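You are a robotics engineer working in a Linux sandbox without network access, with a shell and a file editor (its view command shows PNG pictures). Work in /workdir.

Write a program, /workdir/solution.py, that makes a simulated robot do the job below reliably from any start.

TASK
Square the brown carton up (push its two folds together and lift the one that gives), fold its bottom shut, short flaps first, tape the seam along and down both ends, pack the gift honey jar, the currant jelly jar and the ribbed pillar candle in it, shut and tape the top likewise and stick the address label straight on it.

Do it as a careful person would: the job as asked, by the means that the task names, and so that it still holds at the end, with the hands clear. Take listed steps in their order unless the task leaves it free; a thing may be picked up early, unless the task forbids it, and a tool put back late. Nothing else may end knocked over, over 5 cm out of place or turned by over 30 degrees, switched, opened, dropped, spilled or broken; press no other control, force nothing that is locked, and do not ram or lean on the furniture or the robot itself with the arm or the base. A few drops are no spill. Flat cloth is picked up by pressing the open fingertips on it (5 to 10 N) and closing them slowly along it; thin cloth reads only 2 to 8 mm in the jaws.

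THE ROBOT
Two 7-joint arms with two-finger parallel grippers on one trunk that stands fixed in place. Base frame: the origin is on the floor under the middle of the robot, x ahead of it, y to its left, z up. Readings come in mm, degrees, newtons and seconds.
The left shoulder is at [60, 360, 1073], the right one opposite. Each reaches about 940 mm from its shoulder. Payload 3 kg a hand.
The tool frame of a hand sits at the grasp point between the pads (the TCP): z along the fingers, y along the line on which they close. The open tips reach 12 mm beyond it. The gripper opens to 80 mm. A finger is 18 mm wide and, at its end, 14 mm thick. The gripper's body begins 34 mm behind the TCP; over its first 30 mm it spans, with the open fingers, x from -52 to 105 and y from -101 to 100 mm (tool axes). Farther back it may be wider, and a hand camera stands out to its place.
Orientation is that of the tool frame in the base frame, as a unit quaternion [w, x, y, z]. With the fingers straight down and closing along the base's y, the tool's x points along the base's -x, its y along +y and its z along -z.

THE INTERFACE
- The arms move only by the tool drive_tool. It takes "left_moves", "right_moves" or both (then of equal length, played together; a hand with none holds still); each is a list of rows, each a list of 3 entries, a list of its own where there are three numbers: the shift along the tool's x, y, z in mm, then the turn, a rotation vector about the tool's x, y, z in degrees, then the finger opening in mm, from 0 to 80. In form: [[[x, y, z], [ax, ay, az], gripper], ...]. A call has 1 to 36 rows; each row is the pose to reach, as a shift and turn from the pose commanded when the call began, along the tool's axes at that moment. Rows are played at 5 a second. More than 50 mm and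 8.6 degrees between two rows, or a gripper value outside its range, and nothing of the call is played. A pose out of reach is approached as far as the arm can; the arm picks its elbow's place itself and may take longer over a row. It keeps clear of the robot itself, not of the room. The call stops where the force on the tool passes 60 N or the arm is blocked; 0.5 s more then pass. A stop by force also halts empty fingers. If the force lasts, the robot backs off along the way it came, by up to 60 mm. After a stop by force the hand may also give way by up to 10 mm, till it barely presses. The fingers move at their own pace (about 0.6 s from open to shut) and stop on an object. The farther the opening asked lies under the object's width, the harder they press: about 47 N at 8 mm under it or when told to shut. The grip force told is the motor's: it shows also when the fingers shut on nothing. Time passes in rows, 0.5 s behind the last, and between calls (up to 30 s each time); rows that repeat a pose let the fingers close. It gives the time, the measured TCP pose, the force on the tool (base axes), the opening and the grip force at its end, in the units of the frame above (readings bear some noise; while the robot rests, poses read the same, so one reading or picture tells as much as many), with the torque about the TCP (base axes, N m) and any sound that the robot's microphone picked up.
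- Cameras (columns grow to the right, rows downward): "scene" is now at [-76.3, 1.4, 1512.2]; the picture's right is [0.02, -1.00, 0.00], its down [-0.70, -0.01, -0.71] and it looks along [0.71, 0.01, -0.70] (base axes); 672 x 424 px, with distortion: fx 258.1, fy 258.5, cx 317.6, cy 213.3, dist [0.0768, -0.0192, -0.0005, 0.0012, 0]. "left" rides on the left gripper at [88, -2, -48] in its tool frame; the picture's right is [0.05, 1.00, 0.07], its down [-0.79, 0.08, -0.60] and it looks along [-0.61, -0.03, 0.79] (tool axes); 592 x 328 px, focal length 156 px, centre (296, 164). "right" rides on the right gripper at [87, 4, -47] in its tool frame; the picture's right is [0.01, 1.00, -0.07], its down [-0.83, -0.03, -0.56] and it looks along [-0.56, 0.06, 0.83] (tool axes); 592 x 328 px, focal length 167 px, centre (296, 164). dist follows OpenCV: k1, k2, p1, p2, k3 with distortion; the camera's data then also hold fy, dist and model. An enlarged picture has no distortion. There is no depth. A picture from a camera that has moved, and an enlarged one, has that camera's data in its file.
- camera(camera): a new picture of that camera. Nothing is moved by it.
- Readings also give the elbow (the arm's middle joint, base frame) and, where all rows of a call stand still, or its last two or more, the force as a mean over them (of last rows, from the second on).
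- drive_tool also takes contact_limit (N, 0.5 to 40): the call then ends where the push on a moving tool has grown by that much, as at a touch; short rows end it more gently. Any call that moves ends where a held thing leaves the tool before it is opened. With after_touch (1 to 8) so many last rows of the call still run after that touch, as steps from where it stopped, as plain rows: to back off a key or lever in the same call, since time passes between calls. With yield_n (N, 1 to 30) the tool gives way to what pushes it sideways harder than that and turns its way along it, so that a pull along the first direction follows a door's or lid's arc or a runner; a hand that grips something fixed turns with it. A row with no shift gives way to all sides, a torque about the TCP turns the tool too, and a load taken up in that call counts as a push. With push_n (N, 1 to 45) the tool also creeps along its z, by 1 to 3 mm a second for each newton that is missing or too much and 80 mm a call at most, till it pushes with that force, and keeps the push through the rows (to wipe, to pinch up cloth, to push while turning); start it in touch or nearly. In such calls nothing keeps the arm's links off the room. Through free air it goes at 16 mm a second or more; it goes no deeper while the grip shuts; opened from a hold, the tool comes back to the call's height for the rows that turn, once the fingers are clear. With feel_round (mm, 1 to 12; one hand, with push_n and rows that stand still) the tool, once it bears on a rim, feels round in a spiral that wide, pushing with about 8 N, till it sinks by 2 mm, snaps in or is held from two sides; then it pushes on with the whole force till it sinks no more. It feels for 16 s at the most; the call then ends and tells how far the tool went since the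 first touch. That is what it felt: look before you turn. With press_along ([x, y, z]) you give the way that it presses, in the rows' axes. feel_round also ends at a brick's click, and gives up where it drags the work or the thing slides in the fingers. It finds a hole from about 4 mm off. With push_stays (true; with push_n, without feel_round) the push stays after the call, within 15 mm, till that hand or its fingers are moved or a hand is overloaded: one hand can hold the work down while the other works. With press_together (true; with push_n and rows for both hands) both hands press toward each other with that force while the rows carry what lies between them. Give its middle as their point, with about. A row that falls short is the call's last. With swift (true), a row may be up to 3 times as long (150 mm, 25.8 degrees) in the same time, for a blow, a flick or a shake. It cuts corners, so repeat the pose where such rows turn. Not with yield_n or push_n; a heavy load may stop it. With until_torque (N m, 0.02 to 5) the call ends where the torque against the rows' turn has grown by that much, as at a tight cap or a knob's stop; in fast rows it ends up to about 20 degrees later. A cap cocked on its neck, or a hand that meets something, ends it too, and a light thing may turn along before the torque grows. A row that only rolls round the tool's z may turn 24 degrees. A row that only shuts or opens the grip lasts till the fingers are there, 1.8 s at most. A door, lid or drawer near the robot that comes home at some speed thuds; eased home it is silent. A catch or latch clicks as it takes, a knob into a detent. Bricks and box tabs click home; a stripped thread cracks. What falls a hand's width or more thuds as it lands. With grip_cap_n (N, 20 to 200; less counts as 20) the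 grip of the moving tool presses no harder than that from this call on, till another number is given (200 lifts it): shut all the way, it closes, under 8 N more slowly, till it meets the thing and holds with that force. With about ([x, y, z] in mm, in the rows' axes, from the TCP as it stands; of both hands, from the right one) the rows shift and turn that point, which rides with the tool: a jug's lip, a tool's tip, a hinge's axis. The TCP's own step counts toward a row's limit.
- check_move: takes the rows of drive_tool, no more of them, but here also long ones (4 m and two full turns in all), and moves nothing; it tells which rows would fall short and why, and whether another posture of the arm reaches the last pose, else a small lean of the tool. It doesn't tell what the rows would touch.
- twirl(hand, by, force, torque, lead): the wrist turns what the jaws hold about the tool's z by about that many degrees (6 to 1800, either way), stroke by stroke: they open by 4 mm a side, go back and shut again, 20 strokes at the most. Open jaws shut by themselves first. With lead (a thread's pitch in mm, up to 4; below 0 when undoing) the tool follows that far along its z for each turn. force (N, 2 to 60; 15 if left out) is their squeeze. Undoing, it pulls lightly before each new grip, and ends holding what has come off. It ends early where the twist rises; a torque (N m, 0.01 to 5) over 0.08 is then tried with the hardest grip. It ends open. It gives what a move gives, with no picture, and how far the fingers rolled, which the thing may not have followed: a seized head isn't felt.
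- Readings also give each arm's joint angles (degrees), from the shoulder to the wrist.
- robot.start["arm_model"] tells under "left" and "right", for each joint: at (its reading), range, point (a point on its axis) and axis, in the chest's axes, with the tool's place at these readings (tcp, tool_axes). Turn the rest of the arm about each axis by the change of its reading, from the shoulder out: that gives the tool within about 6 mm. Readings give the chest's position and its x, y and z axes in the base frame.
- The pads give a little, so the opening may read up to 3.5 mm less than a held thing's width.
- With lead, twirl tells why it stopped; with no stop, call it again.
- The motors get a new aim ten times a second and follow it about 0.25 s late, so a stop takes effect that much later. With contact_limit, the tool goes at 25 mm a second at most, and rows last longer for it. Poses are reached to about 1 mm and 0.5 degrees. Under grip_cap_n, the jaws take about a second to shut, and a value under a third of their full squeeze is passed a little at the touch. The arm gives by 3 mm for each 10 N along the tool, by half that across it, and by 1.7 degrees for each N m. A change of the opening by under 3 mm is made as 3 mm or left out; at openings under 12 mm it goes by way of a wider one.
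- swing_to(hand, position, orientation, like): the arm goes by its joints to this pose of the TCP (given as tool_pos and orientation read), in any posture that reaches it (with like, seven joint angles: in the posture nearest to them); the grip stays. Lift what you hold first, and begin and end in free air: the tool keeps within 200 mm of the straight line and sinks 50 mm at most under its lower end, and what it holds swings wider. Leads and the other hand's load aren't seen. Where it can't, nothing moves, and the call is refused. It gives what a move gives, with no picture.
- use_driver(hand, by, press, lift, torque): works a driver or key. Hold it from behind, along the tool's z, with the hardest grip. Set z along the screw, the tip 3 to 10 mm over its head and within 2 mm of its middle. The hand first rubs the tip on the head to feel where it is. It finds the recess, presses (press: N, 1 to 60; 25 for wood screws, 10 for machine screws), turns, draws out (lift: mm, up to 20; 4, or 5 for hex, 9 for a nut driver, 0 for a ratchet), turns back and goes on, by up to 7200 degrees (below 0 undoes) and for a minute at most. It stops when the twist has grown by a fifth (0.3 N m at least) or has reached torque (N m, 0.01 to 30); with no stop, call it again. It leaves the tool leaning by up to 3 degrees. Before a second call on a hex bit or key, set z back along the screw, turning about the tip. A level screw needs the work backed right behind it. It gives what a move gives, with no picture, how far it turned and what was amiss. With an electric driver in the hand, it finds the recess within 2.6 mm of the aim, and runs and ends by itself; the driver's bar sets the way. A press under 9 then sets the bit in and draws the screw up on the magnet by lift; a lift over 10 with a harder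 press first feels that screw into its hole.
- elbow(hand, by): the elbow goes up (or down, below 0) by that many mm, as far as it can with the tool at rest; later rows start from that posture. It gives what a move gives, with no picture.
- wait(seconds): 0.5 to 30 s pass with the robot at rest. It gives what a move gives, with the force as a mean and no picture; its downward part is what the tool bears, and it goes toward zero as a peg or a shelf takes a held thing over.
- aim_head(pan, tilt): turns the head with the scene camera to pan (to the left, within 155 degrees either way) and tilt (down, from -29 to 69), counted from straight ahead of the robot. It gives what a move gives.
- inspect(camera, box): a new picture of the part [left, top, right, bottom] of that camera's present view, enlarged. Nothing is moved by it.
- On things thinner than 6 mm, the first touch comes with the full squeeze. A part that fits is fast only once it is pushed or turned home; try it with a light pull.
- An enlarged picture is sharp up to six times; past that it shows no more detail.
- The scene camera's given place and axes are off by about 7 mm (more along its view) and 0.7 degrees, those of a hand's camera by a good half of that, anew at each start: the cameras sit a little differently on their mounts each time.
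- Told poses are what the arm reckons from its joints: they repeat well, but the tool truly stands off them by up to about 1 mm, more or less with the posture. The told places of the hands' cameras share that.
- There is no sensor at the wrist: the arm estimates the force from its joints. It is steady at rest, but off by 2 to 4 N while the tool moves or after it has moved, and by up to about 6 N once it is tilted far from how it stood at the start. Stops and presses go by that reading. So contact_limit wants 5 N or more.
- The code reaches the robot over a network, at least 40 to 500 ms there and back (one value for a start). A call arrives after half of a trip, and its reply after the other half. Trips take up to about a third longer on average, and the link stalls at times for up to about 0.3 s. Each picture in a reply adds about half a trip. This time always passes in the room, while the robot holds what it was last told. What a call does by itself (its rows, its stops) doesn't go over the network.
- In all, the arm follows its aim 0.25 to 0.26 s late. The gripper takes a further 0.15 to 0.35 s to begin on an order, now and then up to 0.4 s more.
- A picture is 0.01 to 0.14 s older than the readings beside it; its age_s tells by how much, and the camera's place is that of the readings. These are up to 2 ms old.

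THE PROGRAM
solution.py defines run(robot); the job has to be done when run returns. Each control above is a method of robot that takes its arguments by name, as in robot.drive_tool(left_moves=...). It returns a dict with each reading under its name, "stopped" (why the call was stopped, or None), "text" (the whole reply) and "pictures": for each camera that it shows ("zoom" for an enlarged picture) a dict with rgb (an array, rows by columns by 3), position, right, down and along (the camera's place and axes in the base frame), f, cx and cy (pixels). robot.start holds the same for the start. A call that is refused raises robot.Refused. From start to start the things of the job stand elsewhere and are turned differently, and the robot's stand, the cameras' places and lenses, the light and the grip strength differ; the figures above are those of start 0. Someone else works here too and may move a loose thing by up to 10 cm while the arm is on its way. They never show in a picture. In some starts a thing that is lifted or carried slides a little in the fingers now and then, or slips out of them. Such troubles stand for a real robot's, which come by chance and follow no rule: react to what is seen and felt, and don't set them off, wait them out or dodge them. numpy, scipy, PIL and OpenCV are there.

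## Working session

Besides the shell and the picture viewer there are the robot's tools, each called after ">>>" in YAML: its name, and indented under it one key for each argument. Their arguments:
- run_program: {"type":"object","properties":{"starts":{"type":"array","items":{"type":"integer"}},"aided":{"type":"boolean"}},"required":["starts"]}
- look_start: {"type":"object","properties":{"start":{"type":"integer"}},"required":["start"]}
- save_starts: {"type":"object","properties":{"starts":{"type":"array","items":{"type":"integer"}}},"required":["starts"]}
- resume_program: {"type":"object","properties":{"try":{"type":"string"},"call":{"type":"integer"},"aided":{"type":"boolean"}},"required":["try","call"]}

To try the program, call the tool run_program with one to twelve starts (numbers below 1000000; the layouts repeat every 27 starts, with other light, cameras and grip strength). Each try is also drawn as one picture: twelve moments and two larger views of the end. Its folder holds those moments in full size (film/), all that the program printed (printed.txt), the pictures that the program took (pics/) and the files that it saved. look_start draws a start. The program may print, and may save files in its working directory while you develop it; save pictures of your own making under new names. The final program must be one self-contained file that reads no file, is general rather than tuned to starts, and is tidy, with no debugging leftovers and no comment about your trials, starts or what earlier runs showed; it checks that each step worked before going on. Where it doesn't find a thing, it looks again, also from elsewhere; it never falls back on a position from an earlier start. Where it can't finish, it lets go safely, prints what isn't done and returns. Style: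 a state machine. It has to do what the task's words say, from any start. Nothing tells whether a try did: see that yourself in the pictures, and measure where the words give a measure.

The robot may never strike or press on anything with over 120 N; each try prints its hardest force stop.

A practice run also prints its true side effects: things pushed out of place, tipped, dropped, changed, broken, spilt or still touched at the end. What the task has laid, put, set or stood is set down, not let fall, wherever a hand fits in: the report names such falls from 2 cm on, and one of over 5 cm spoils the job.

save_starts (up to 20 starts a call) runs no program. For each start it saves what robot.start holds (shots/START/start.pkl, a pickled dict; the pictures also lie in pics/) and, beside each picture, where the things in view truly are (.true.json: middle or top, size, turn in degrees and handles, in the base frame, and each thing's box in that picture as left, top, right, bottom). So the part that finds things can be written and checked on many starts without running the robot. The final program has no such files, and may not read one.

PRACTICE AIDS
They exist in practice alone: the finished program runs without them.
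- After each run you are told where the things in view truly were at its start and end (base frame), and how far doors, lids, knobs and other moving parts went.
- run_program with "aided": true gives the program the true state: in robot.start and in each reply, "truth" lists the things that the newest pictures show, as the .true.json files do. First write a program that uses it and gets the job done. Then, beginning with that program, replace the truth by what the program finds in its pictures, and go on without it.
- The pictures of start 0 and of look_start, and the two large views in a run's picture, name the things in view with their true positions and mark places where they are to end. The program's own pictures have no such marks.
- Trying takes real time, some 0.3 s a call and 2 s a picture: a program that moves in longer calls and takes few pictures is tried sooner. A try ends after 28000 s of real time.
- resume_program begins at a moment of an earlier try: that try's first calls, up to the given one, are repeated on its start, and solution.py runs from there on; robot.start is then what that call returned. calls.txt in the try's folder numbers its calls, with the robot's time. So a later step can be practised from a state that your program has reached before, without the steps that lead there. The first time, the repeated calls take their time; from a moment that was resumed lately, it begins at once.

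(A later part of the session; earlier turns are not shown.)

```bash
cd /workdir/dev; cat src/50_scripts.py
```

```text
# ---------------------------------------------------------------- the hands on the carton
# A script is a dict of named parts; a part is a list of (left pose, right pose), None holding still.

def lanes(script):
    """The paths of the two hands through a whole script, side by side."""
    pairs = [pair for part in script.values() for pair in part]
    paths = {}
    for hand, poses in zip(HANDS, zip(*pairs)):
        last = next((pose for pose in poses if pose), None)
        if last:
            paths[hand] = [last := pose or last for pose in poses]
    return paths


def lefts(poses):
    return [(pose, None) for pose in poses]


def rights(poses):
    return [(None, pose) for pose in poses]


def only(hand, poses):
    return lefts(poses) if hand == "left" else rights(poses)


def pusher(point, out, lean, side, gap=80.0, pitch=0.0):
    """An open hand outside a flap, its inner finger on a point.

    The hand leans outward by lean and is turned about out by pitch; side picks where its camera is.
    """
    R = turn(out, pitch) @ axes(leaning(out, lean), y=out * side)
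    corner = FINGER_HALF_WIDTH * min(1.0, abs(pitch) / 10) * -np.sign(R[2, 0])
    return Pose.touching(point, R, (corner, -side * (gap / 2 + FINGER_THICKNESS), FINGER_END), gap)


def square_script(flat, lying):
    """The left finger stops the left fold; the right hand takes the right fold, lifts it and leans it over.

    Of flat and lying, c is the middle of the wall that rests on the table.
    """
    def stop(box, ahead, tilt):
        point = box.at(ahead - 110, 0, 18 * sin(tilt))
        return Pose.touching(point, axes(leaning(-box.u, tilt), x=-box.u), (-FINGER_HALF_WIDTH, 0, FINGER_END), 40)

    def hook(box, along, height, tilt):
        return Pose.touching(box.at(along, 0, height), axes(leaning(box.u, tilt), y=-box.u), (0, -40, FINGER_END), 80)

    def opening(angle):
        share = np.interp(angle, [30, 100], [0, 1])
        box = Box(flat.c + (lying.c - flat.c) * share, flat.yaw + (lying.yaw - flat.yaw) * share)
        squeeze = np.interp(angle, [10, 40], [5.5, 1.5])
        height = np.interp(angle, [2, 30, 60, 90], [3.9, 1, -1, -4]) + 160 * sin(angle)
        return (stop(box, squeeze - max(0, 5 - 81 * cos(angle) / sin(angle)), np.interp(angle, [30, 70], [8, 33])),
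                hook(box, 110 + 160 * cos(angle) - squeeze, height, np.interp(angle, [30, 70], [9, 5.7])))

    def over(angle, height):
        return hook(lying, 108.5 + 160 * cos(min(angle, 128)), 160 * sin(angle) - 1 + height, 5.7)

    last = opening(108)[0]
    return {"approach": [(stop(flat, -15, 8).up(lift), hook(flat, 282, 9.5 + lift, 9)) for lift in (110, 25, 0.2)],
            "squeeze": [(stop(flat, 4, 8), hook(flat, 265, 9.5, 9))],
            "give": [opening(angle) for angle in (5, 10, 15, 20, 30)],
            "open": [opening(angle) for angle in (40, 50, 60, 70, 80, 90, 100, 108)],
            "clear": lefts([last.by(10 * Z - 30 * lying.u), last.by(200 * Z - 100 * lying.u)]),
            "lean": rights([over(angle, -4) for angle in (113, 120, 127, 133)]),
            "crease": rights([over(141, -4)]),
            "leave": rights([over(angle, 0) for angle in (130, 120, 110, 100, 90)] + [over(90, 30), over(90, 80)])}


def stand_script(lying, upright, slant):
    """The right hand pinches the upper bottom flap of the lying tube and stands the tube up by it."""
    edge = lying.at(163 * cos(lying.corner), 0, 2 + 163 * sin(lying.corner)) - lying.v * 130
    grasp = Pose(edge + lying.v * 12, axes(heading(lying.yaw + 90 + slant), y=Z), 0)
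    end = upright.at(0, 81.5, 120)

    def raised(share):
        angle = 90 * share
        p = grasp.p + (end - grasp.p) * share
        p[2] = lying.c[2] + 248 * sin(angle) + 165 * cos(angle) + np.interp(share, [0, 0.2, 1], [10, 45, 30])
        return Pose(p, turn(Z, (upright.yaw - lying.yaw) * share) @ turn(lying.u, -angle) @ grasp.R, 0)

    back, down = -grasp.R[:, 2], replace(raised(1), p=end)
    return {"approach": rights([grasp.by(back * 70 + Z * 60).jaws(44), grasp.by(back * 45).jaws(44)]),
            "reach": rights([grasp.jaws(44)]),
            "raise": rights([raised(share) for share in np.linspace(0, 1, 13)[1:]]),
            "set down": rights([down]),
            "leave": rights([down.up(60).jaws(30)])}


def spread_script(found, box, for_packing):
    """Bends the right long flap out, so that a hand fits in; for packing also the left and the near one.

    The left hand pinches its flap, draws the carton from where it is found to box, and holds it for the right hand.
    Then the right hand holds it for the left.
    """
    def pinch(box):
        return Pose(box.on_flap(LEFT, 0, 70, CARD / 2, -45), axes(-Z, x=-box.u), 0)

    def right(angle):
        return Pose.touching(box.on_flap(RIGHT, angle, 62, 0, 45), axes(-Z, x=-box.v),
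                             (FINGER_HALF_WIDTH, 0, FINGER_END), 0)

    def left(angle):
        return Pose.touching(box.on_flap(LEFT, angle, 60, 0, -45), axes(-Z, x=-box.u), (0, -22, FINGER_END), 44)

    def near(angle):
        return Pose.touching(box.on_flap(NEAR, angle, 66, 0, 62), axes(-Z, x=-box.u),
                             (FINGER_HALF_WIDTH, 0, FINGER_END), 0)

    script = {"approach": [(pinch(found).up(55).jaws(44), right(10).by(Z * 60 - box.v * 110))],
              "straddle": lefts([pinch(found).jaws(44)]),
              "draw": lefts([pinch(found).up(4), pinch(box).up(4), pinch(box).up(-2)]),
              "enter": rights([right(10).up(45), right(10)]),
              "bend right": rights([right(-angle) for angle in range(0, 121, 15)]),
              "off right": rights([right(-90), right(-60), right(-40)])}
    if not for_packing:
        return {**script, "leave": [(pinch(box).up(60).jaws(44), right(-40).up(80))]}
    anchor = Pose.touching(box.at(30, -HALF_WIDTH, LONG_HINGE[1] + 1), axes(leaning(-box.v, 28), x=-box.v),
                           (FINGER_HALF_WIDTH, 0, FINGER_END), 60)
    return {**script,
            "anchor": rights([anchor.up(25), anchor.up(-3)]),
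            "bend left": lefts([left(-angle) for angle in range(0, 121, 15)]),
            "off left": lefts([left(-90), left(-60), left(-40), left(-40).up(65), near(26).up(45), near(26)]),
            "bend near": lefts([near(angle) for angle in (0, -20, -42)]),
            "leave": lefts([near(-15), near(10)]) + [(near(10).up(70), anchor.by(Z * 110 - box.v * 40))]}


def short_flaps_script(found, box, first, flared, furthest):
    """Creases the short flaps inward: the left hand the near one, the right hand the far one.

    While the hand named first does so, the other one pinches its own flap, which it has drawn to its place in box.
    Then the first holds the carton down by the edge of its wall.
    """
    second = "right" if first == "left" else "left"
    side = {"left": NEAR, "right": FAR}

    def pinch(box):
        right = -heading(box.yaw + box.corner)
        return Pose(box.on_flap(side[second], 0, 70, CARD / 2, -12), axes(leaning(right, 32 * side[second][0]), x=right), 0)

    def sheared(share):
        corner = found.corner + (90 - found.corner) * share
        yaw, held = box.yaw + 90 - corner, side[second][0] * SHORT_HINGE[0]
        return Box(box.at(held) - heading(yaw) * held, yaw, corner)

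    def push(hand, angle, reach, gap=80, lean=12):
        shape = sheared(min(1, angle / 45) if hand == first else 1)
        point, out = shape.on_flap(side[hand], angle, reach, aside=-12), shape.out(side[hand])
        return pusher(point, out, lean, 1, gap) if hand == "left" else pusher(point, out, 0, -1, gap, 8)

    def behind(hand):
        return push(hand, 0, 62, 0, 0).by(box.out(side[hand]) * (50 if flared and hand == "left" else 18))

    def crease(hand):
        return only(hand, [push(hand, 0, 62, 0, 0), push(hand, 15, 60, 20, 4), push(hand, 30, 58, 50)] + [
            push(hand, angle, reach) for angle, reach in ((45, 55), (60, 52), (75, 48), (90, 48), (furthest, 48))])

    def off(hand):
        return [push(hand, 80, 48), push(hand, 60, 48), push(hand, 40, 50)]

    def pair(of_first, of_second):
        return (of_first, of_second) if first == "left" else (of_second, of_first)

    anchor = push(first, 90, 10, lean=4)
    return {"approach": [pair(behind(first).by(Z * 70 + box.out(side[first]) * 15), pinch(found).up(55).jaws(44))],
            "straddle": only(second, [pinch(found).jaws(44)]),
            "draw": only(second, [pinch(found).up(4), pinch(box).up(4), pinch(box).up(-2)]),
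            "behind first": only(first, [behind(first)]),
            "crease first": crease(first),
            "anchor": only(first, off(first) + [anchor.up(30), anchor.up(-3)]),
            "behind second": only(second, [pinch(box).up(40).jaws(16), behind(second).up(45), behind(second)]),
            "crease second": crease(second),
            "leave": only(second, off(second)) + [pair(anchor.up(120), off(second)[-1].up(80))]}


def long_flaps_script(box, sides, pitch, left_spread):
    """Folds the long flaps over the short ones, which the right hand keeps down, since creases spring back.

    One hand or the other holds the carton all the time; the left ends holding both long flaps.
    """
    def scooping(wall, side, aside, pitch, spread):
        """The flap lies between the jaws of a leaning hand, whose outer finger lifts it and folds it over."""
        out = box.out(wall)
        R = turn(out, pitch) @ axes(leaning(out, 33), y=out * side)

        def pose(angle, reach, gap, corner=0.0):
            spot = (-FINGER_HALF_WIDTH * np.sign(round(R[2, 0], 3)), side * (gap / 2 + corner), FINGER_END)
            return Pose.touching(box.on_flap(wall, angle, reach, aside=aside), R, spot, gap)

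        lifting = [pose(angle, FLAP, 80).by(R[:, 2] * 28) for angle in (SPREAD, -60, -46, -33)] if spread else []
        poses = lifting + [pose(-15, 56, 70), pose(0, 58, 60), pose(20, 58, 44), pose(40, 55, 40), pose(57, 54, 40),
                           pose(72, 40, 30, FINGER_THICKNESS), pose(90, 40, 0, FINGER_THICKNESS)]
        first = poses[0].by(out * (32 if spread else 6))
        return [first.up(70), first], poses + [poses[-1].up(-5)]

    def fork(angle, gap, lift=0.0):
        point = box.on_flap(LEFT, angle, 62, aside=-85) - box.v * gap / 2
        return Pose.touching(point, axes(leaning(-box.u, 8), x=-box.u), (0, 0, FINGER_END), gap).up(lift + 1.2)

    behind_left, left = scooping(LEFT, sides[0], -55, -pitch, left_spread)
    behind_right, right = scooping(RIGHT, sides[1], 60, 0, True)
    keeper = Pose(box.at(0, -73.5, LONG_HINGE[1] + FINGER_END), axes(-Z, x=-box.v), 80)
    return {
        "approach": [(behind_left[0], keeper.up(110)), (behind_left[1], keeper.up(60))],
        "keep": rights([keeper.up(-2)]),
        "fold left": lefts(left),
        "behind right": rights([keeper.by(Z * 45 - box.v * 45)] + behind_right),
        "fold right": rights(right),
        "release": lefts([left[-1].by(Z * 70 + box.v * 40), fork(12, 60, 50)]),
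        "fork": lefts([fork(12, 60), fork(30, 60), fork(45, 50), fork(60, 36), fork(75, 36), fork(90, 36),
                       fork(90, 36, -6)]),
        "leave": rights([right[-1].by(Z * 80 - box.v * 40), right[-1].by(Z * 150 - box.v * 130)])}


def flip_script(box, goal, dips, kind):
    """The right hand pinches the near end of a long flap that the carton stands on, and rolls the carton over.

    Its inner finger has to push the short flap beside it inward, so the left hand holds the carton down.
    """
    def facing(share):
        u, dip = heading(box.yaw + (goal.yaw - box.yaw) * share), np.interp(share, [0, 1], dips)
        return axes(u * cos(dip) - Z * sin(dip), x=Z) @ turn(Z, -180 * share)

    along, across, table = 8 - HALF_LENGTH, HALF_WIDTH - CARD / 2, box.c[2] - ON_FLAPS
    grasp = Pose(box.at(along, across, 42 - ON_FLAPS), facing(0), 0)
    end = Pose(goal.at(along, -across, ON_FLAPS - 42), facing(1), 0)
    corners = np.array([box.at(a * HALF_LENGTH, b * HALF_WIDTH, up) - grasp.p
                        for a in (-1, 1) for b in (-1, 1) for up in (-ON_FLAPS, LID)]) @ grasp.R

    def rolled(share):
        around = corners @ facing(share).T
        p = box.c + (goal.c - box.c) * share - around.mean(0)
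        p[2] = table + max(25 - around[:, 2].min(), np.interp(share, [0, 0.3], [65, 150]))
        return Pose(p, facing(share), 0)

    brace = brace_pose(box, kind)
    return {"approach": [(brace.up(40), grasp.by(Z * 120 - box.u * 50).jaws(24)),
                         (brace.up(6), grasp.by(-box.u * 32).jaws(24))],
            "brace": lefts([brace.up(-3)]),
            "reach": rights([grasp.jaws(24)]),
            "clear": lefts([brace.up(40), brace.up(130).by(box.v * 200 - box.u * 60)]),
            "roll": rights([rolled(share) for share in np.linspace(0, 1, 13)]),
            "set down": rights([end.up(25), end]),
            "leave": rights([end.by(-goal.u * 36).jaws(24), end.by(Z * 150 - goal.u * 40).jaws(24)])}


def carry_script(hand, start, end, lift):
    """A hand takes a thing from above at start, and carries it to end, lift over the table."""
    return {"approach": only(hand, [start.by(-start.R[:, 2] * 30 + Z * 70).jaws(80), start.up(40).jaws(80)]),
            "reach": only(hand, [start.up(30).jaws(70), start.jaws(70)]),
            "lift": only(hand, [start.up(15)]),
            "carry": only(hand, [start.up(lift), end.up(start.p[2] + lift - end.p[2])]),
            "lower": only(hand, [end.up(14)]),
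            "leave": only(hand, [end.up(lift - 30).jaws(60)])}


def nudged(flat, wall, offset, travel):
    """Where the flat carton ends when its far (LEFT) or right (FAR) edge is pushed, offset from the middle."""
    angle = math.degrees(travel * offset / 110 ** 2)
    middle = flat.at(80) - turn(Z, angle / 2) @ Box(flat.c, flat.yaw).out(wall) * travel
    return Box(middle - heading(flat.yaw + angle) * 80, flat.yaw + angle, flat.corner)


def nudge_script(flat, wall, offset, travel):
    """The open right hand leans over the flat carton and draws it along by an edge."""
    def fingers(travel, gap=0.0):
        box = replace(nudged(flat, wall, offset, travel), corner=90)
        out = box.out(wall)
        point = box.at(80, 0, 2) + out * (gap + (191 if wall[0] else 132)) + np.cross(Z, out) * offset
        return Pose.touching(point, axes(leaning(-out, 25), x=out), (-FINGER_HALF_WIDTH, 0, FINGER_END), 80)

    return {"approach": rights([fingers(0, 8).by(Z * 110 - X * 30), fingers(0, 8).up(12)]),
            "push": rights([fingers(0, 8)] + [fingers(travel * share) for share in np.linspace(0, 1, 6)]),
            "leave": rights([fingers(travel, 6).up(10), fingers(travel, 6).up(110)])}
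```

```bash
cd /workdir/dev; cat src/55_tape.py src/57_label.py src/60_job.py
```

```text
# ---------------------------------------------------------------- the tape gun
# Its axes: x from the handle to the roller, y toward the roll, z up as it lies.

ROLLER = vec(139, -54, 0)
ROLLER_RADIUS = 12.0
GUN_GRASP = vec(-55, -18, 0)
GUN_TO_TOOL = np.diag([-1.0, 1.0, -1.0])
GUN_BALLS = np.array([[*GUN_TO_TOOL @ (vec(x, y, 0) - GUN_GRASP), radius]
                      for x, y, radius in ((-135, -18, 22), (-95, -18, 22), (37, 8, 58), (105, -35, 35))])
TAPE_DOWN = 52.0


def gun_pose(roller, travel, pitch):
    """The right hand that holds the gun's roller at a point, its handle pitched ahead from upright."""
    x = -Z * cos(pitch) - travel * sin(pitch)
    y = -travel * cos(pitch) + Z * sin(pitch)
    gun = np.column_stack([x, y, np.cross(x, y)])
    return Pose(roller + gun @ (GUN_GRASP - ROLLER), gun @ GUN_TO_TOOL, 0)


def brace_pose(box, kind):
    """The left hand pressing on the far long flap, clear of the gun's way."""
    point = box.at(-20, 56, LID)
    if kind == 0:
        return Pose.touching(point, axes(leaning(box.v, 28), x=box.v), (FINGER_HALF_WIDTH, 0, FINGER_END), 50)
    return pusher(point, box.v, 30, kind, 40)


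def tape_script(box, grasp, fork, kind, first):
    """The gun is taken at grasp, run from the far end wall over the lid to the near one, and laid back."""
    def gun(along, up, pitch, across=0.0):
        return gun_pose(box.at(along, across, LID + up), -box.u, pitch)
    end = HALF_LENGTH + ROLLER_RADIUS
    brace = brace_pose(box, kind)
    lifted = grasp.up(130)
    aside = gun(40, 60, 15, -230)
    return {"approach": [(fork, lifted.jaws(64)), (None, grasp.up(45).jaws(64))],
            "reach": rights([grasp.jaws(64)]),
            "lift": rights([grasp.up(40), lifted]),
            "ready": rights([aside, gun(end + 30, 50, first, -60), gun(end + 30, -TAPE_DOWN, first)]),
            "start": rights([gun(end, -TAPE_DOWN, first), gun(end, 12, first), gun(70, 12, 2)]),
            "change": lefts([fork.up(45), fork.up(60).by(box.v * 90), brace.up(45), brace]),
            "finish": rights([gun(0, 12, 15), gun(-60, 12, 38), gun(-end, 12, 55), gun(-end, -TAPE_DOWN, 55),
                              gun(-end, -TAPE_DOWN, 30), gun(-end - 35, -TAPE_DOWN, 30)]),
            "back": rights([gun(-end - 35, 60, 35), gun(-60, 70, 25, -130), aside, lifted]),
            "lay": rights([grasp.up(15)])}


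class TapeRun:
    """One pass of the gun's roller up the far end wall, along the seam and down the near end wall.

    Places are those of the roller's axle: along u from the carton's middle, and up from its lid.
    The push of the roller is read after each stretch and corrected in the next.
    """
    PUSH, WALL_PUSH, HOLD = 12.0, 8.0, 27.0
    TWIST = math.radians(2.6e-3)
    ROUNDING = 4.0
    edge = HALF_LENGTH - ROUNDING

    def __init__(self, bot, box, start):
        self.bot, self.box = bot, box
        self.first = math.degrees(math.asin(start.R[:, 0] @ -box.u))
        self.origin = box.at(up=LID)
        self.grasp_error = 0.0
        self.along = 0.0
        self.tare = bot.force("right")

    def roller(self):
        pose = self.bot.pose("right")
        return pose.p + pose.R @ GUN_TO_TOOL @ (ROLLER - GUN_GRASP + X * self.grasp_error)

    def pose(self, along, up, pitch, facing=0.0, push=0.0):
        """The pose that pushes the roller on a face whose normal leans from upright toward u by facing."""
        roller = self.origin + self.box.u * along + Z * up
        pose = gun_pose(roller, -self.box.u, pitch)
        pose = pose.by(pose.R[:, 0] * self.grasp_error)
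        force, lever = -push * self.normal(facing), roller - pose.p
        return pose.by(0.2 * force + self.TWIST * np.cross(np.cross(lever, force), lever))

    def normal(self, facing):
        return Z * cos(facing) + self.box.u * sin(facing)

    def pitch_at(self, along):
        return np.interp(along, [-self.edge, -60, 0, 70, self.edge], [55, 38, 15, 2, self.first])

    def press(self, places, facing, push=PUSH):
        """Rolls through places (along, up, pitch) on one face, then corrects where that face is."""
        self.bot.go("right", *(self.pose(*place, facing, push) for place in places), step=10, hold=2)
        normal = self.normal(facing)
        felt = (self.bot.force("right") - self.tare) @ normal
        give = norm(self.pose(*places[-1], facing, 1).p - self.pose(*places[-1]).p)
        self.origin = self.origin - normal * np.clip(0.7 * (push - felt) * min(give, 0.8), -3, 5)
        return felt

    def find_wall(self, side):
        """Feels for the far (1) or near (-1) end wall."""
        out = self.box.u * side
        if not self.bot.touch("right", -out * 55):
            raise Trouble("the gun's roller finds no end wall")
        self.origin = self.origin + out * ((self.roller() - self.origin) @ out - HALF_LENGTH - ROLLER_RADIUS)
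        self.bot.bear("left", self.HOLD)

    def climb(self):
        self.find_wall(1)
        wall, radius = HALF_LENGTH + ROLLER_RADIUS, ROLLER_RADIUS + self.ROUNDING
        for up in (-TAPE_DOWN, -30, -8):
            self.press([(wall, up, self.first)], 90, self.WALL_PUSH)
        corner = [self.pose(self.edge + radius * sin(facing), radius * cos(facing) - self.ROUNDING, self.first,
                            facing, 7) for facing in (90, 75, 60, 45, 30, 15)]
        self.bot.go("right", *corner, step=10)

    def find_lid(self):
        self.along = self.edge - 5
        for _ in range(3):
            if abs(self.press([(self.along, ROLLER_RADIUS, self.pitch_at(self.along))], 0) - self.PUSH) < 4:
                break

    def roll_to(self, along):
        count = math.ceil((self.along - along) / 32)
        for self.along in np.linspace(self.along, along, count + 1):
            self.press([(self.along, ROLLER_RADIUS, self.pitch_at(self.along))], 0)

    def descend(self):
        wall = -HALF_LENGTH - ROLLER_RADIUS
        self.bot.go("right", self.pose(-self.edge, ROLLER_RADIUS, 55, 0, self.PUSH), self.pose(wall + 5, 10, 55, 0, 7),
                    self.pose(wall - 4, 2, 55, 0, 3), self.pose(wall - 7, -9, 55), step=6, hold=2)
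        self.find_wall(-1)
        for up in (-10, -30, -TAPE_DOWN):
            self.press([(wall, up, 55)], -90, self.WALL_PUSH)

    def cut(self):
        """Tips the handle up till the blade parts the tape. Tells whether that was heard."""
        wall = -HALF_LENGTH - ROLLER_RADIUS
        for pitch in (48, 43, 39, 35, 31):
            self.bot.go("right", self.pose(wall - max(0, 43 - pitch) * 0.45, -TAPE_DOWN, pitch, -90, 7), hold=2)
            if parted := "snap" in self.bot.now["text"]:
                break
        self.bot.go("right", self.pose(wall - 35, -TAPE_DOWN, pitch), step=10)
        return parted


# ---------------------------------------------------------------- the label
# Its place is given as a Box: its middle, and the way from its free end to the end that rests on the feeder.

OVERHANG, PINCHED = 28.5, 15.0


def label_script(label, place, dip):
    """The left hand, pointing down by dip, peels the label off its feeder and brings it down on its place."""
    def pinch(label):
        R = axes(label.u * cos(dip) - Z * sin(dip), x=label.v)
        return Pose.touching(label.at(OVERHANG - LABEL_HALF_LENGTH), R, (0, 0, FINGER_END + OVERHANG - PINCHED), 0)

    take, lay = pinch(label).up(1.5), pinch(place)
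    laid = lay.by(place.u * 3 + Z * 17)
    return {"approach": lefts([take.by(Z * 80 - label.u * 45).jaws(50), take.by(-label.u * 40).jaws(50)]),
            "reach": lefts([take.jaws(50)]),
            "peel": lefts([take.by(Z * 50 + label.u * 16), take.by(Z * 120 + label.u * 16)]),
            "carry": lefts([lay.by(place.u * 34 + Z * 100)]),
            "lay": lefts([lay.by(place.u * ahead + Z * up) for ahead, up in ((34, 70), (18, 52), (7, 32))] + [laid]),
            "let go": lefts([laid.by(-place.u * 35).jaws(10)]),
            "leave": lefts([laid.by(Z * 100 - place.u * 70).jaws(10)])}


def dab_script(place, lean):
    """The right hand presses the label on, place by place, from its far end to the near one."""
    def finger(along):
        R = axes(leaning(place.u, lean), x=place.u)
        return Pose.touching(place.at(along), R, (FINGER_HALF_WIDTH, 0, FINGER_END), 24)

    return {"approach": rights([finger(44).by(Z * 90 + place.u * 30), finger(44).up(12)]),
            "dabs": rights([finger(along) for along in (44, 14, -14, -44)])}


# ---------------------------------------------------------------- the job

SIDES = ((1, 1), (-1, 1), (1, -1), (-1, -1))


class Job:
    """The state machine. Each state does one step, checks it and names the next state."""

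    def __init__(self, robot):
        self.bot = Bot(robot)
        self.eyes = Eyes(self.bot)
        self.table = None
        self.bottom_done = False

    def survey(self):
        self.bot.park()
        self.flat = self.eyes.flat()
        self.table = self.flat.c[2]
        self.bot.floor = self.table + 60
        self.spot = vec(665, -150, self.table)
        return "square"

    def square(self):
        bot = self.bot
        self.lying = Box(vec(660, -130, self.table), -65)
        script = bot.begin([square_script(self.flat, self.lying, self.table)])
        bot.both(script["approach"])
        bot.both(script["squeeze"], step=5, hold=2)
        bot.both(script["give"], step=12, hold=1)
        bot.both(script["open"], step=12, hold=1)
        bot.both(script["clear"])
        bot.both(script["lean"], step=10)
        bot.both(script["crease"], step=3, contact_limit=14)
        bot.both(script["leave"], step=10)
        bot.park()
        return "stand_up"

    def stand_up(self):
        bot = self.bot
        lying, corner = self.eyes.lying(self.lying)
        self.box = Box(self.spot + Z * ON_FLAPS, -24)
        script = bot.begin([stand_script(lying, corner, self.box, self.table, slant) for slant in (20, 30, 10)])
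        bot.both(script["approach"])
        bot.both(script["reach"], step=15)
        bot.jaws("right", 0, grip_cap_n=25)
        bot.both(script["raise"], hold=2)
        bot.both(script["set down"], step=6, hold=1)
        bot.jaws("right", 30)
        bot.both(script["leave"])
        bot.park()
        return "spread"

    def spread(self):
        bot = self.bot
        found = self.eyes.standing(self.box)
        self.box = Box(vec(*self.spot[:2], found.c[2]), -24 + 90 - found.corner, found.corner)
        script = bot.begin([spread_script(found, self.box, self.bottom_done)])
        bot.both(script["approach"])
        bot.gently(script["straddle"], 8)
        bot.jaws("left", 0, grip_cap_n=25)
        bot.both(script["draw"], step=10, hold=2)
        bot.bear("left", 14)
        bot.both(script["enter"], step=25)
        bot.gently(script["bend right"])
        bot.both(script["off right"], step=20)
        if self.bottom_done:
            bot.both(script["anchor"], step=15, hold=2)
            bot.bear("right", 30)
        bot.jaws("left", 44)
        if self.bottom_done:
            bot.gently(script["bend left"])
            bot.both(script["off left"], step=20)
            bot.gently(script["bend near"])
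        bot.both(script["leave"], step=25)
        bot.park()
        self.packed = []
        return "pack" if self.bottom_done else "fold_short"

    def carry(self, hand, scripts):
        bot = self.bot
        script = bot.begin(scripts)
        bot.both(script["approach"])
        bot.gently(script["reach"], 8)
        bot.jaws(hand, 0, grip_cap_n=40)
        bot.both(script["lift"], step=10, hold=1)
        bot.both(script["carry"], step=25, hold=2)
        bot.touch(hand, -Z * 30)
        bot.jaws(hand, 64)
        bot.both(script["leave"], step=20)
        bot.park()

    def pack(self):
        good = GOODS[len(self.packed)]
        self.box = box = self.eyes.standing(self.box)
        grip = self.eyes.good(good) - Z * GRIP_DEPTH
        if norm(grip - self.bot.arms["right"].points[1]) > 790:
            R = axes(leaning(-X, 10), x=X)
            self.carry("left", [carry_script("left", Pose(grip, R, 0), Pose(vec(600, 90, grip[2]), R, 0), 95)])
            return "pack"
        end = Pose(box.at(good.along, good.across, 2 * CARD - ON_BOTTOM + good.height - GRIP_DEPTH),
                   axes(-Z, x=heading(box.yaw + good.camera)), 0)
        self.carry("right", [carry_script("right", Pose(grip, axes(-Z, x=heading(box.yaw + yaw)), 0), end, 190)
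                             for yaw in (180, 0, 225)])
        self.packed.append(good)
        return "pack" if len(self.packed) < len(GOODS) else "fold_short"

    def fold_short(self):
        bot = self.bot
        found = self.eyes.standing(self.box)
        self.box = Box(vec(*self.spot[:2], found.c[2]), -24)
        first, second = HANDS if found.corner > 90 else HANDS[::-1]
        script = bot.begin([short_flaps_script(found, self.box, first, self.bottom_done, 106 if self.bottom_done else 112)])
        bot.both(script["approach"])
        bot.gently(script["straddle"], 8)
        bot.jaws(second, 0, grip_cap_n=25)
        bot.both(script["draw"], step=10, hold=2)
        bot.bear(second, 16)
        bot.both(script["behind first"], step=25)
        bot.gently(script["crease first"])
        bot.both(script["anchor"], step=15, hold=2)
        bot.bear(first, 26)
        bot.jaws(second, 16)
        bot.both(script["behind second"], step=25)
        bot.gently(script["crease second"])
        bot.both(script["leave"], step=20)
        bot.park()
        return "fold_long"

    def fold_long(self):
        bot = self.bot
        self.box = self.eyes.standing(self.box)
        script = bot.begin([long_flaps_script(self.box, sides, pitch, self.bottom_done)
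                            for pitch in (0, 15) for sides in SIDES])
        bot.both(script["approach"], step=30)
        bot.gently(script["keep"])
        bot.bear("right", 26)
        bot.gently(script["fold left"])
        bot.bear("left", 22)
        bot.both(script["behind right"], step=25)
        bot.gently(script["fold right"])
        bot.bear("right", 18)
        bot.both(script["release"], step=20)
        bot.gently(script["fork"])
        bot.bear("left", 18)
        bot.both(script["leave"], step=30)
        bot.park("right")
        return "fetch_gun"

    def fetch_gun(self):
        bot = self.bot
        self.box = self.eyes.standing(self.box)
        self.gun_rest = self.eyes.gun()
        scripts = [tape_script(self.box, self.gun_rest, bot.aim["left"], kind, first)
                   for first in (0, 6) for kind in (0, 1, -1)]
        self.tape_plan = script = bot.begin(scripts, staying=["left"], loads={"right": GUN_BALLS})
        bot.go("right", *(pose for _, pose in script["approach"]))
        bot.both(script["reach"], step=12)
        bot.jaws("right", 0, grip_cap_n=200)
        bot.both(script["lift"], step=20)
        bot.both(script["ready"], step=30, hold=2)
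        bot.bear("left", 26)
        return "tape_start"

    def tape_start(self):
        bot, box = self.bot, self.box
        self.run = run = TapeRun(bot, box, self.tape_plan["start"][0][1])
        run.climb()
        run.find_lid()
        run.roll_to(70)
        bot.both(self.tape_plan["change"][:-1], step=20, hold=1)
        bot.settle("left")
        bot.go("left", self.tape_plan["change"][-1][0].up(-3), step=8, hold=2)
        bot.bear("left", run.HOLD)
        return "tape_finish"

    def tape_finish(self):
        run = self.run
        run.bot = self.bot
        run.roll_to(-92)
        run.descend()
        return "tape_cut"

    def tape_cut(self):
        run = self.run
        run.bot = self.bot
        run.cut()
        return "return_gun"

    def return_gun(self):
        bot, script = self.bot, self.tape_plan
        bot.both(script["back"], step=30)
        bot.both(script["lay"], step=20, hold=2)
        bot.touch("right", -Z * 25)
        bot.jaws("right", 64)
        bot.move(left=[bot.aim["left"].up(70)], right=[bot.aim["right"].up(110)], step=20)
        bot.park()
        return "take_label" if self.bottom_done else "pinch_flap"

    def pinch_flap(self):
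        bot = self.bot
        box = self.eyes.standing(self.box)
        self.box = Box(self.spot + Z * ON_BOTTOM - Y * 40, -20)
        self.script = script = bot.begin([flip_script(box, self.box, (16, 0), kind) for kind in (0, 1, -1)])
        bot.both(script["approach"], step=30)
        bot.both(script["brace"], step=4, hold=2)
        bot.bear("left", 30)
        bot.both(script["reach"], step=5, hold=2)
        bot.jaws("right", 0, grip_cap_n=25)
        return "turn_over"

    def turn_over(self):
        bot, script = self.bot, self.script
        bot.both(script["clear"], step=25, hold=1)
        bot.both(script["roll"], step=20, hold=1)
        bot.both(script["set down"], step=8, hold=2)
        bot.jaws("right", 24)
        bot.both(script["leave"], step=12, hold=1)
        bot.park()
        self.bottom_done = True
        return "spread"
```

```bash
cd /workdir/dev; cat harness.py aid.py b.py; echo ------; cat sv.py t4.py; echo -----; cat x.py; cat last.sh
```

```text
# ================= development harness =================
import pickle, base64, traceback, sys, os
np.set_printoptions(suppress=True, precision=0, linewidth=200)
_log=open('log.txt','w')
def log(*a):
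    _log.write(' '.join(str(x) for x in a)+'\n'); _log.flush()
print=log
class D: n=0; verbose=False; truth={}; state=''
def fmt(v,k=0): return ','.join(f'{x:.{k}f}' for x in v)
_call=Bot.call
def call(s,name,**k):
    o=_call(s,name,**k); D.n+=1
    if 'truth' in o:
        t=o['truth']; t=t.get('things',t) if isinstance(t,dict) else t
        if name in('camera','inspect','aim_head'): D.truth={x['name']:x for x in t}
    extra=[l[:90] for l in o.get('text','').split('\n') if l.startswith(('heard','the ')) and (D.verbose or l!='heard: rip')]
    if o.get('stopped') and (D.verbose or 'as much as' not in o['stopped']): extra.append('TOUCH' if 'as much as' in o['stopped'] else 'STOP '+o['stopped'][10:85])
    if name=='drive_tool' and (D.verbose or extra):
        f=sys._getframe(1)
        if not extra and 'bear' in [x.name for x in traceback.extract_stack(limit=8)]: return o
        while f.f_code.co_name in('_play','move','go','both','shift','jaws','touch','call'): f=f.f_back
        if extra or f.f_code.co_name not in('swing','park'): log(f' [{D.n}] {f.f_code.co_name}:{f.f_lineno-getattr(f.f_code,"co_firstlineno")}',*[f"{h[0]} {fmt(o[h+'_tool_pos'])} F{fmt(o[h+'_force'])} g{o[h+'_finger_gap']:.0f}" for h in HANDS if h+'_moves' in k or D.verbose==2],*extra)
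    elif extra: log(f' [{D.n}]',name,*extra)
    return o
Bot.call=call
_plan=Bot.plan
def plan(s,*a,**k):
    p=_plan(s,*a,**k)
    if p.margin<12 or D.verbose: log(f'   plan {p.choice}/{len(a[0])} margin {p.margin:.0f}')
    return p
Bot.plan=plan
def carton(tag=''):
    T=D.truth; out=[]
    for k,t in T.items():
        if 'now' in t and (abs(t['now'])>1.5 and 'back wall' not in k and 'right wall' not in k): out.append(k[13:].replace(' bottom flap','B').replace(' top flap','T').replace(' wall','W')+f"={t['now']:.0f}")
    c=T.get('brown carton'); i=T.get('brown carton inside')
    log('   ',tag,' '.join(sorted(out)),(fmt(c['centre']),c['yaw'],c['tilt']) if c else '', (fmt(i['top']),i['yaw']) if i else '')
def peek(bot,pt=None,half=250,cam='scene'):
    o=bot.call('camera',camera=cam)
    if pt is not None:
        P=o['pictures'][cam]; q=np.array([P['right'],P['down'],P['along']])@(pt-P['position']); H,W=P['rgb'].shape[:2]
        u=P['cx']+P['f']*q[0]/q[2]; v=P['cy']+P['f']*q[1]/q[2]; w=P['f']*half/q[2]; h=w*H/W; T=D.truth
        bot.call('inspect',camera=cam,box=[int(x) for x in(max(0,u-w),max(0,v-h),min(W,u+w),min(H,v+h))]); D.truth={**D.truth,**T}
def corner_truth():
    T=D.truth; return T['brown carton left wall']['now'] if 'brown carton left wall' in T else T['brown carton right wall']['now'] if 'brown carton right wall' in T else 88
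def run(robot):
    if SAVED:
        job,D.n,state=load(robot); state=START or state
    else: job=Job(robot); state='survey'
    try:
        while state not in('done',STOP_AT):
            save(job,state); D.verbose=VERBOSE.get(state,0); D.state=state
            log(f'== {state} @{D.n} t={job.bot.now["clock"]:.0f}')
            state=job.step(state) if hasattr(job,'step') else getattr(job,state)()
        save(job,state); log(f'== {state} @{D.n} t={job.bot.now["clock"]:.0f}')
    except Exception:
        e=sys.exc_info(); log('EXC',repr(e[1]),[f'{x.name}:{x.lineno}' for x in traceback.extract_tb(e[2])][1:],[l for l in job.bot.now.get('text','').split('\n') if not l.startswith(('left_','right_','clock','chest','head'))]); log(job.bot.joints('left'),job.bot.joints('right'))
    peek(job.bot,getattr(job,'box',Box(vec(670,-170,850),0)).c,330); carton('end')
import io
class Pk(pickle.Pickler):
    def persistent_id(s,o):
        if o is s.robot: return 'robot'
        if isinstance(o,type) and globals().get(o.__name__) is o and o.__module__==Job.__module__: return o.__name__
class Up(pickle.Unpickler):
    def persistent_load(s,k): return s.robot if k=='robot' else globals()[k]
def save(job,state):
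    now=job.bot.now; job.bot.now={k:v for k,v in now.items() if k not in('pictures','truth','text')}
    with open(f'st_{D.n:04d}_{state}.pkl','wb') as f:
        p=Pk(f); p.robot=job.bot.robot; p.dump((job,D.n,state))
    job.bot.now=now
def load(robot):
    u=Up(io.BytesIO(base64.b64decode(SAVED))); u.robot=robot; return u.load()
def _flat(s):
    peek(s.bot); c=D.truth['brown carton inside']; b=Box(vec(*c['top']),c['yaw']); p=b.at(0,42); p[2]=c['top'][2]-83; return Box(p,c['yaw'])
def _lying(s,guess):
    b=_flat(s); carton('lying'); b.c[2]=guess.c[2]; return b,corner_truth()
def _standing(s,guess):
    peek(s.bot,guess.c,280); carton('stand'); T=D.truth; th=corner_truth()
    if 'brown carton inside' in T: c=T['brown carton inside']; p=vec(*c['top'])
    else: c=T['brown carton']; p=min((vec(*c['centre'])+k*81.5*heading(c['yaw']+90) for k in(1,-1)),key=lambda q:norm(q-guess.c))
    p=p+heading(c['yaw'])*163*cos(th)/2; p[2]=T["brown carton"]["centre"][2] if "brown carton" in T else guess.c[2]
    return Box(p,guess.yaw+wrap(c['yaw']-guess.yaw,180),th if guess.c[2]>820 else 180-th)
def _gun(s):
    t=dict(centre=[791,-439,759],yaw=8,foot_top_z=[730])
    G=turn(Z,t['yaw']); p=vec(*t['centre'])+G@GUN_GRASP; p[2]=t['foot_top_z'][0]+28; log('   gun',t['centre'],t['yaw'])
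    return Pose(p,G@GUN_TO_TOOL,0)
Eyes.flat=_flat; Eyes.lying=_lying; Eyes.standing=_standing; Eyes.gun=_gun
def _good(s,g):
    peek(s.bot); t=next(t for k,t in D.truth.items() if g.name in k); return vec(*t['centre'])+Z*g.height/2
Eyes.good=_good
#!/usr/bin/env python3
"""b.py [-r run state] [-s stop] [-v st1,st2(=2)] [-n (no aid)] : build the dev solution.py"""
import sys,glob,base64,os,py_compile
a=sys.argv[1:]; saved=''; first=''; stop=''; verb={}; aid=True
while a:
    if a[0]=='-r':
        d=glob.glob('/workdir/runs/%03d_*'%int(a[1]))[0]; f=sorted(glob.glob(f'{d}/st_*{a[2]}.pkl' if not a[2].isdigit() else f'{d}/st_{int(a[2]):04d}_*.pkl'))[-1]
        saved=base64.b64encode(open(f,'rb').read()).decode(); print('resume',os.path.basename(d),'call',int(os.path.basename(f).split('_')[1])); a=a[3:]
    elif a[0]=='-s': stop=a[1]; a=a[2:]
    elif a[0]=='-v': verb={x.split('=')[0]:int((x+'=1').split('=')[1]) for x in a[1].split(',')}; a=a[2:]
    elif a[0]=='-f': first=a[1]; a=a[2:]
    elif a[0]=='-n': aid=False; a=a[1:]
src=''.join(open(f).read() for f in sorted(glob.glob('/workdir/dev/src/*.py')))+open('/workdir/dev/harness.py').read()
if aid: src+=open('/workdir/dev/aid.py').read()
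if os.path.exists('/workdir/dev/x.py'): src+=open('/workdir/dev/x.py').read()
open('/workdir/solution.py','w').write(src+f'SAVED={saved!r}; STOP_AT={stop!r}; START={first!r}; VERBOSE={verb!r}\n'); py_compile.compile('/workdir/solution.py',doraise=True)
------
"""offline eyes on survey.pkl"""
from off import *
import off,os
class SBot:
    def __init__(s,f):
        s.S=S=pickle.load(open(f,'rb')); n=int(f.split('start')[-1].split('/')[0]); s.n=n; s.T=S['truth']
        s.now={'pictures':{k:S['scene'] for k in('scene','left','right')}}; s.arms=bot.arms; s.mode=None
    def joints(s,h): return vec(-15,-34,0,117,0,97,-15)
    def pose(s,h):
        e=s.S['hands'][(*HANDS,'t').index(h)]; s.last=e[4]; return Pose(e[1],e[2],e[3])
    def call(s,name,camera,box):
        if s.mode=='hand': return {'pictures':{'zoom':s.last}}
        P=s.S['scene']; k=672/(box[2]-box[0]); Q=dict(P,f=P['f']*k,cx=(P['cx']-box[0])*k,cy=(P['cy']-box[1])*k); out=np.zeros((424,672,3),np.uint8)
        for t in [P]+s.S['tiles']:
            r=Q['f']/t['f']; M=np.array([[r,0,Q['cx']-.5-r*(t['cx']-.5)],[0,r,Q['cy']-.5-r*(t['cy']-.5)]]); im=cv2.GaussianBlur(t['rgb'],(0,0),.45/r) if r<.8 else t['rgb']
            cv2.warpAffine(im,M,(672,424),out,borderMode=cv2.BORDER_TRANSPARENT)
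        Q['rgb']=out; s.pic=Q; return {'pictures':{'zoom':Q}}
def eyes_of(f):
    b=SBot(f); e=Eyes(b); b.mode='hand'; b.agree=e.calibrate('scene',sum((e.sight_fingers('scene',h) for h in(*HANDS,'t')),[])); b.mode=None; e.table=b.S['hands'][2][1][2]-12-13.2; return b,e
FILES=sorted(glob.glob('/workdir/runs/*/survey.pkl'),key=lambda f:int(f.split('start')[-1].split('/')[0])%27)
def draw(view,parts=None,pts=None,balls=np.zeros((0,4))):
    im=view.picture['rgb'].copy()
    if parts is not None:
        pts=np.einsum("mek,skx->esmx",EDGE_MARKS,parts).reshape(2,-1,3)[0]; pts=pts[~hidden(pts,view.eye,parts,balls)]
    for u,v in view.pixel(np.array(pts)): cv2.circle(im,(int(u*8),int(v*8)),8,(0,255,255),-1,cv2.LINE_AA,3)
    return im
def show(ims,c=2,w=672):
    ims=[cv2.resize(i,(w,w*424//672),interpolation=cv2.INTER_AREA) for i in ims]; ims+=[ims[0]*0]*(-len(ims)%c)
    cv2.imwrite('/tmp/m.png',np.vstack([np.hstack(ims[i:i+c]) for i in range(0,len(ims),c)])[:,:,::-1])
np.set_printoptions(precision=1)
from sv import *
ims=[]
for f in FILES:
    t=time.time(); b,e=eyes_of(f); T=b.T; print(b.n,b.agree,e.mounts['scene'])
    v=e.overview(); k=e.lying_carton(e.flat_carton(v)); print('  flat',(k.c-Box(vec(*T['brown carton inside']['top']),k.yaw).at(0,42))[:2])
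    ed=e.table_edge(v,k)
    for name,r in(('address label',e.label(v)),('red tape gun',e.gun(v))): print('  ',name,r.c,round(r.yaw,1),name in T and (T[name]['centre'],T[name]['yaw']))
    mid=vec(720,k.c[1]+370,e.table); z=e.look(mid,(220,330),height=35); G=e.goods(z,mid,(220,300),GOODS)
    for g,p in G.items(): tt=next(t for n,t in T.items() if g.name in n); print('  ',g.name,(p-tt['centre'])[:2],f'{neck(z,p+Z*g.top):.2f}',[round(float(s),2) for q,s in e.top(z,g,mid,(220,300))])
    ims.append(draw(z,pts=e.bare_places(z,ed,k.c))); print(f'{time.time()-t:.1f}s')
show(ims[:6])
-----
def survey(s):
    bot=s.bot; bot.park(); log(bot.joints('left'),bot.joints('right'))
    P=bot.call('camera',camera='scene')['pictures']['scene']; T=dict(D.truth); out={'scene':P,'tiles':[],'hands':[]}
    Rm=np.array([P['right'],P['down'],P['along']]); f=s.eyes.flat(); zt=f.c[2]; mid=f.at(80)
    q=(np.array([[x,mid[1]+y,z] for x,z in((440,zt),(1000,zt+90)) for y in(-560,760)])-P['position'])@Rm.T
    uv=q[:,:2]/q[:,2:]*P['f']+[P['cx'],P['cy']]; lo=np.maximum(uv.min(0),0); hi=np.minimum(uv.max(0),[672,424]); log(lo,hi)
    for u in np.linspace(lo[0],hi[0]-168,math.ceil((hi[0]-lo[0])/160)):
        for v in np.linspace(lo[1],hi[1]-106,2):
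            out['tiles'].append(bot.call('inspect',camera='scene',box=[int(u),int(v),int(u)+168,int(v)+106])['pictures']['zoom']); T.update(D.truth)
    R=axes(leaning(X,15),y=Y)
    sc=bot.begin([{'a':[(Pose(vec(560,130,920),R,80),Pose(vec(580,-380,920),turn(Z,-30)@R,80))]}]); bot.both(sc['a'],hold=3)
    def hand(h):
        peek(bot,bot.pose(h).p,150); out['hands'].append((h,bot.pose(h).p,bot.pose(h).R,bot.gap(h),bot.now['pictures']['zoom']))
    hand('left'); hand('right')
    bot.go('right',Pose(vec(mid[0],mid[1],900),turn(Z,-20)@axes(-Z,y=Y),80),Pose(vec(mid[0],mid[1],800),turn(Z,-20)@axes(-Z,y=Y),80),hold=2)
    bot.touch('right',-Z*70); log('touch',f'{bot.pose("right").p[2]-12-T["address label"]["centre"][2]+75:.1f}',bot.force('right'),T.get('brown carton left wall',{}).get('now')); hand('right')
    bot.shift('right',Z*100)
    out['truth']=T; pickle.dump(out,open('survey.pkl','wb'))
    return 'done'
Job.survey=survey
#!/bin/bash
d=$(ls -d /workdir/runs/* | sort -t/ -k4 -n | tail -1); cat $d/log.txt
```

```bash
cd /workdir/dev; cat off.py; cat t3.py
```

```text
"""offline: the program's own planner on a fake robot"""
import glob,pickle,sys,time,itertools,warnings
exec(''.join(open(f).read() for f in sorted(glob.glob('/workdir/dev/src/*.py'))))
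np.set_printoptions(suppress=True,precision=0,linewidth=200)
class Fake:
    Refused=KeyError
    def __init__(s,n=9): s.start=pickle.load(open(f'/workdir/shots/{n}/start.pkl','rb'))
bot=Bot(Fake()); zt=740; bot.floor=zt+70
SIDES=list(itertools.product((1,-1),repeat=2))
def each(scripts,**k): return [int(bot.plan([lanes(s)],**k).margin) if bot.plan([lanes(s)],**k).margin>-1e9 else -999 for s in scripts]
def m(s,**k): return int(max(-99,bot.plan([lanes(s)],**k).margin))
def why(s,**k):
    p=bot.plan([lanes(s)],**k); names=['aloft']+[f'{n}{i}' for n,part in s.items() for i in range(len(part))]; B={}; out=[f'{p.margin:.0f}']
    for h in p.paths:
        A=bot.arms[h]; tr,mg=A.follow(p.postures[h][None],p.paths[h],bot.floor); q=tr[0]; B[h]=A.balls(q)
        sp=np.minimum(q-A.low,A.high-q); sp[:,3]=np.minimum(sp[:,3],q[:,3]-28); i,j=np.unravel_index(sp.argmin(),sp.shape)
        tk=clearance(B[h][:,LIMB],TRUNK_BALLS)/2
        out.append(f'{h} {mg[0]:.0f} (j{j+1} {sp.min():.0f} @{names[i]}; trunk {tk.min():.0f} @{names[tk.argmin()]})')
    if len(B)==2:
        L,R=B['left'],B['right']; d=np.linalg.norm(L[:,:,None,:3]-R[:,None,:,:3],axis=-1)-L[:,:,None,3]-R[:,None,:,3]; hh=d[:,11:,11:].min(); d[:,11:,11:]=999
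        i,a,b=np.unravel_index(d.argmin(),d.shape); out.append(f'apart {d.min():.0f} @{names[i]} {BN[a]}/{BN[b]} hh {hh:.0f}')
    return ' | '.join(out)
BN='elb elb f310 f235 f180 plate plate wside wrist top l7 flange knob end- body body end+ cam bracket fingers'.split()
from off import *
zt=735; bot.floor=zt+60
def allm(x,y,yaw,full=False):
    f=why if full else m
    B=Box(vec(x,y,zt+ON_FLAPS),yaw); T=Box(vec(x,y,zt+ON_BOTTOM),yaw); out={}
    G=turn(Z,8); gp=vec(791,-439,0)+G@GUN_GRASP; gp[2]=zt+28; gun=Pose(gp,G@GUN_TO_TOOL,0)
    for tag,b,top in(('B',B,False),('T',T,True)):
        out[tag+' spread']=[f(spread_script(b,b,top))]
        out[tag+' short']=[f(short_flaps_script(b,b,h,top,108)) for h in HANDS]
        out[tag+' long']=[f(long_flaps_script(b,s,p,top)) for p in(0,) for s in SIDES]
        fork=long_flaps_script(b,SIDES[0],0,top)['fork'][-1][0]
        out[tag+' tape']=[f(tape_script(b,gun,fork,k,0),loads={'right':GUN_BALLS}) for k in(0,1,-1)]
    out['flip']=[f(flip_script(B,Box(vec(x,y-40,zt+ON_BOTTOM),-20),(16,0),k)) for k in(0,1,-1)]
    return out
if __name__=='__main__':
    t=time.time()
    for k,v in allm(665,-150,-24,True).items(): print(k,*v,sep='\n    ')
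    print(time.time()-t)
```

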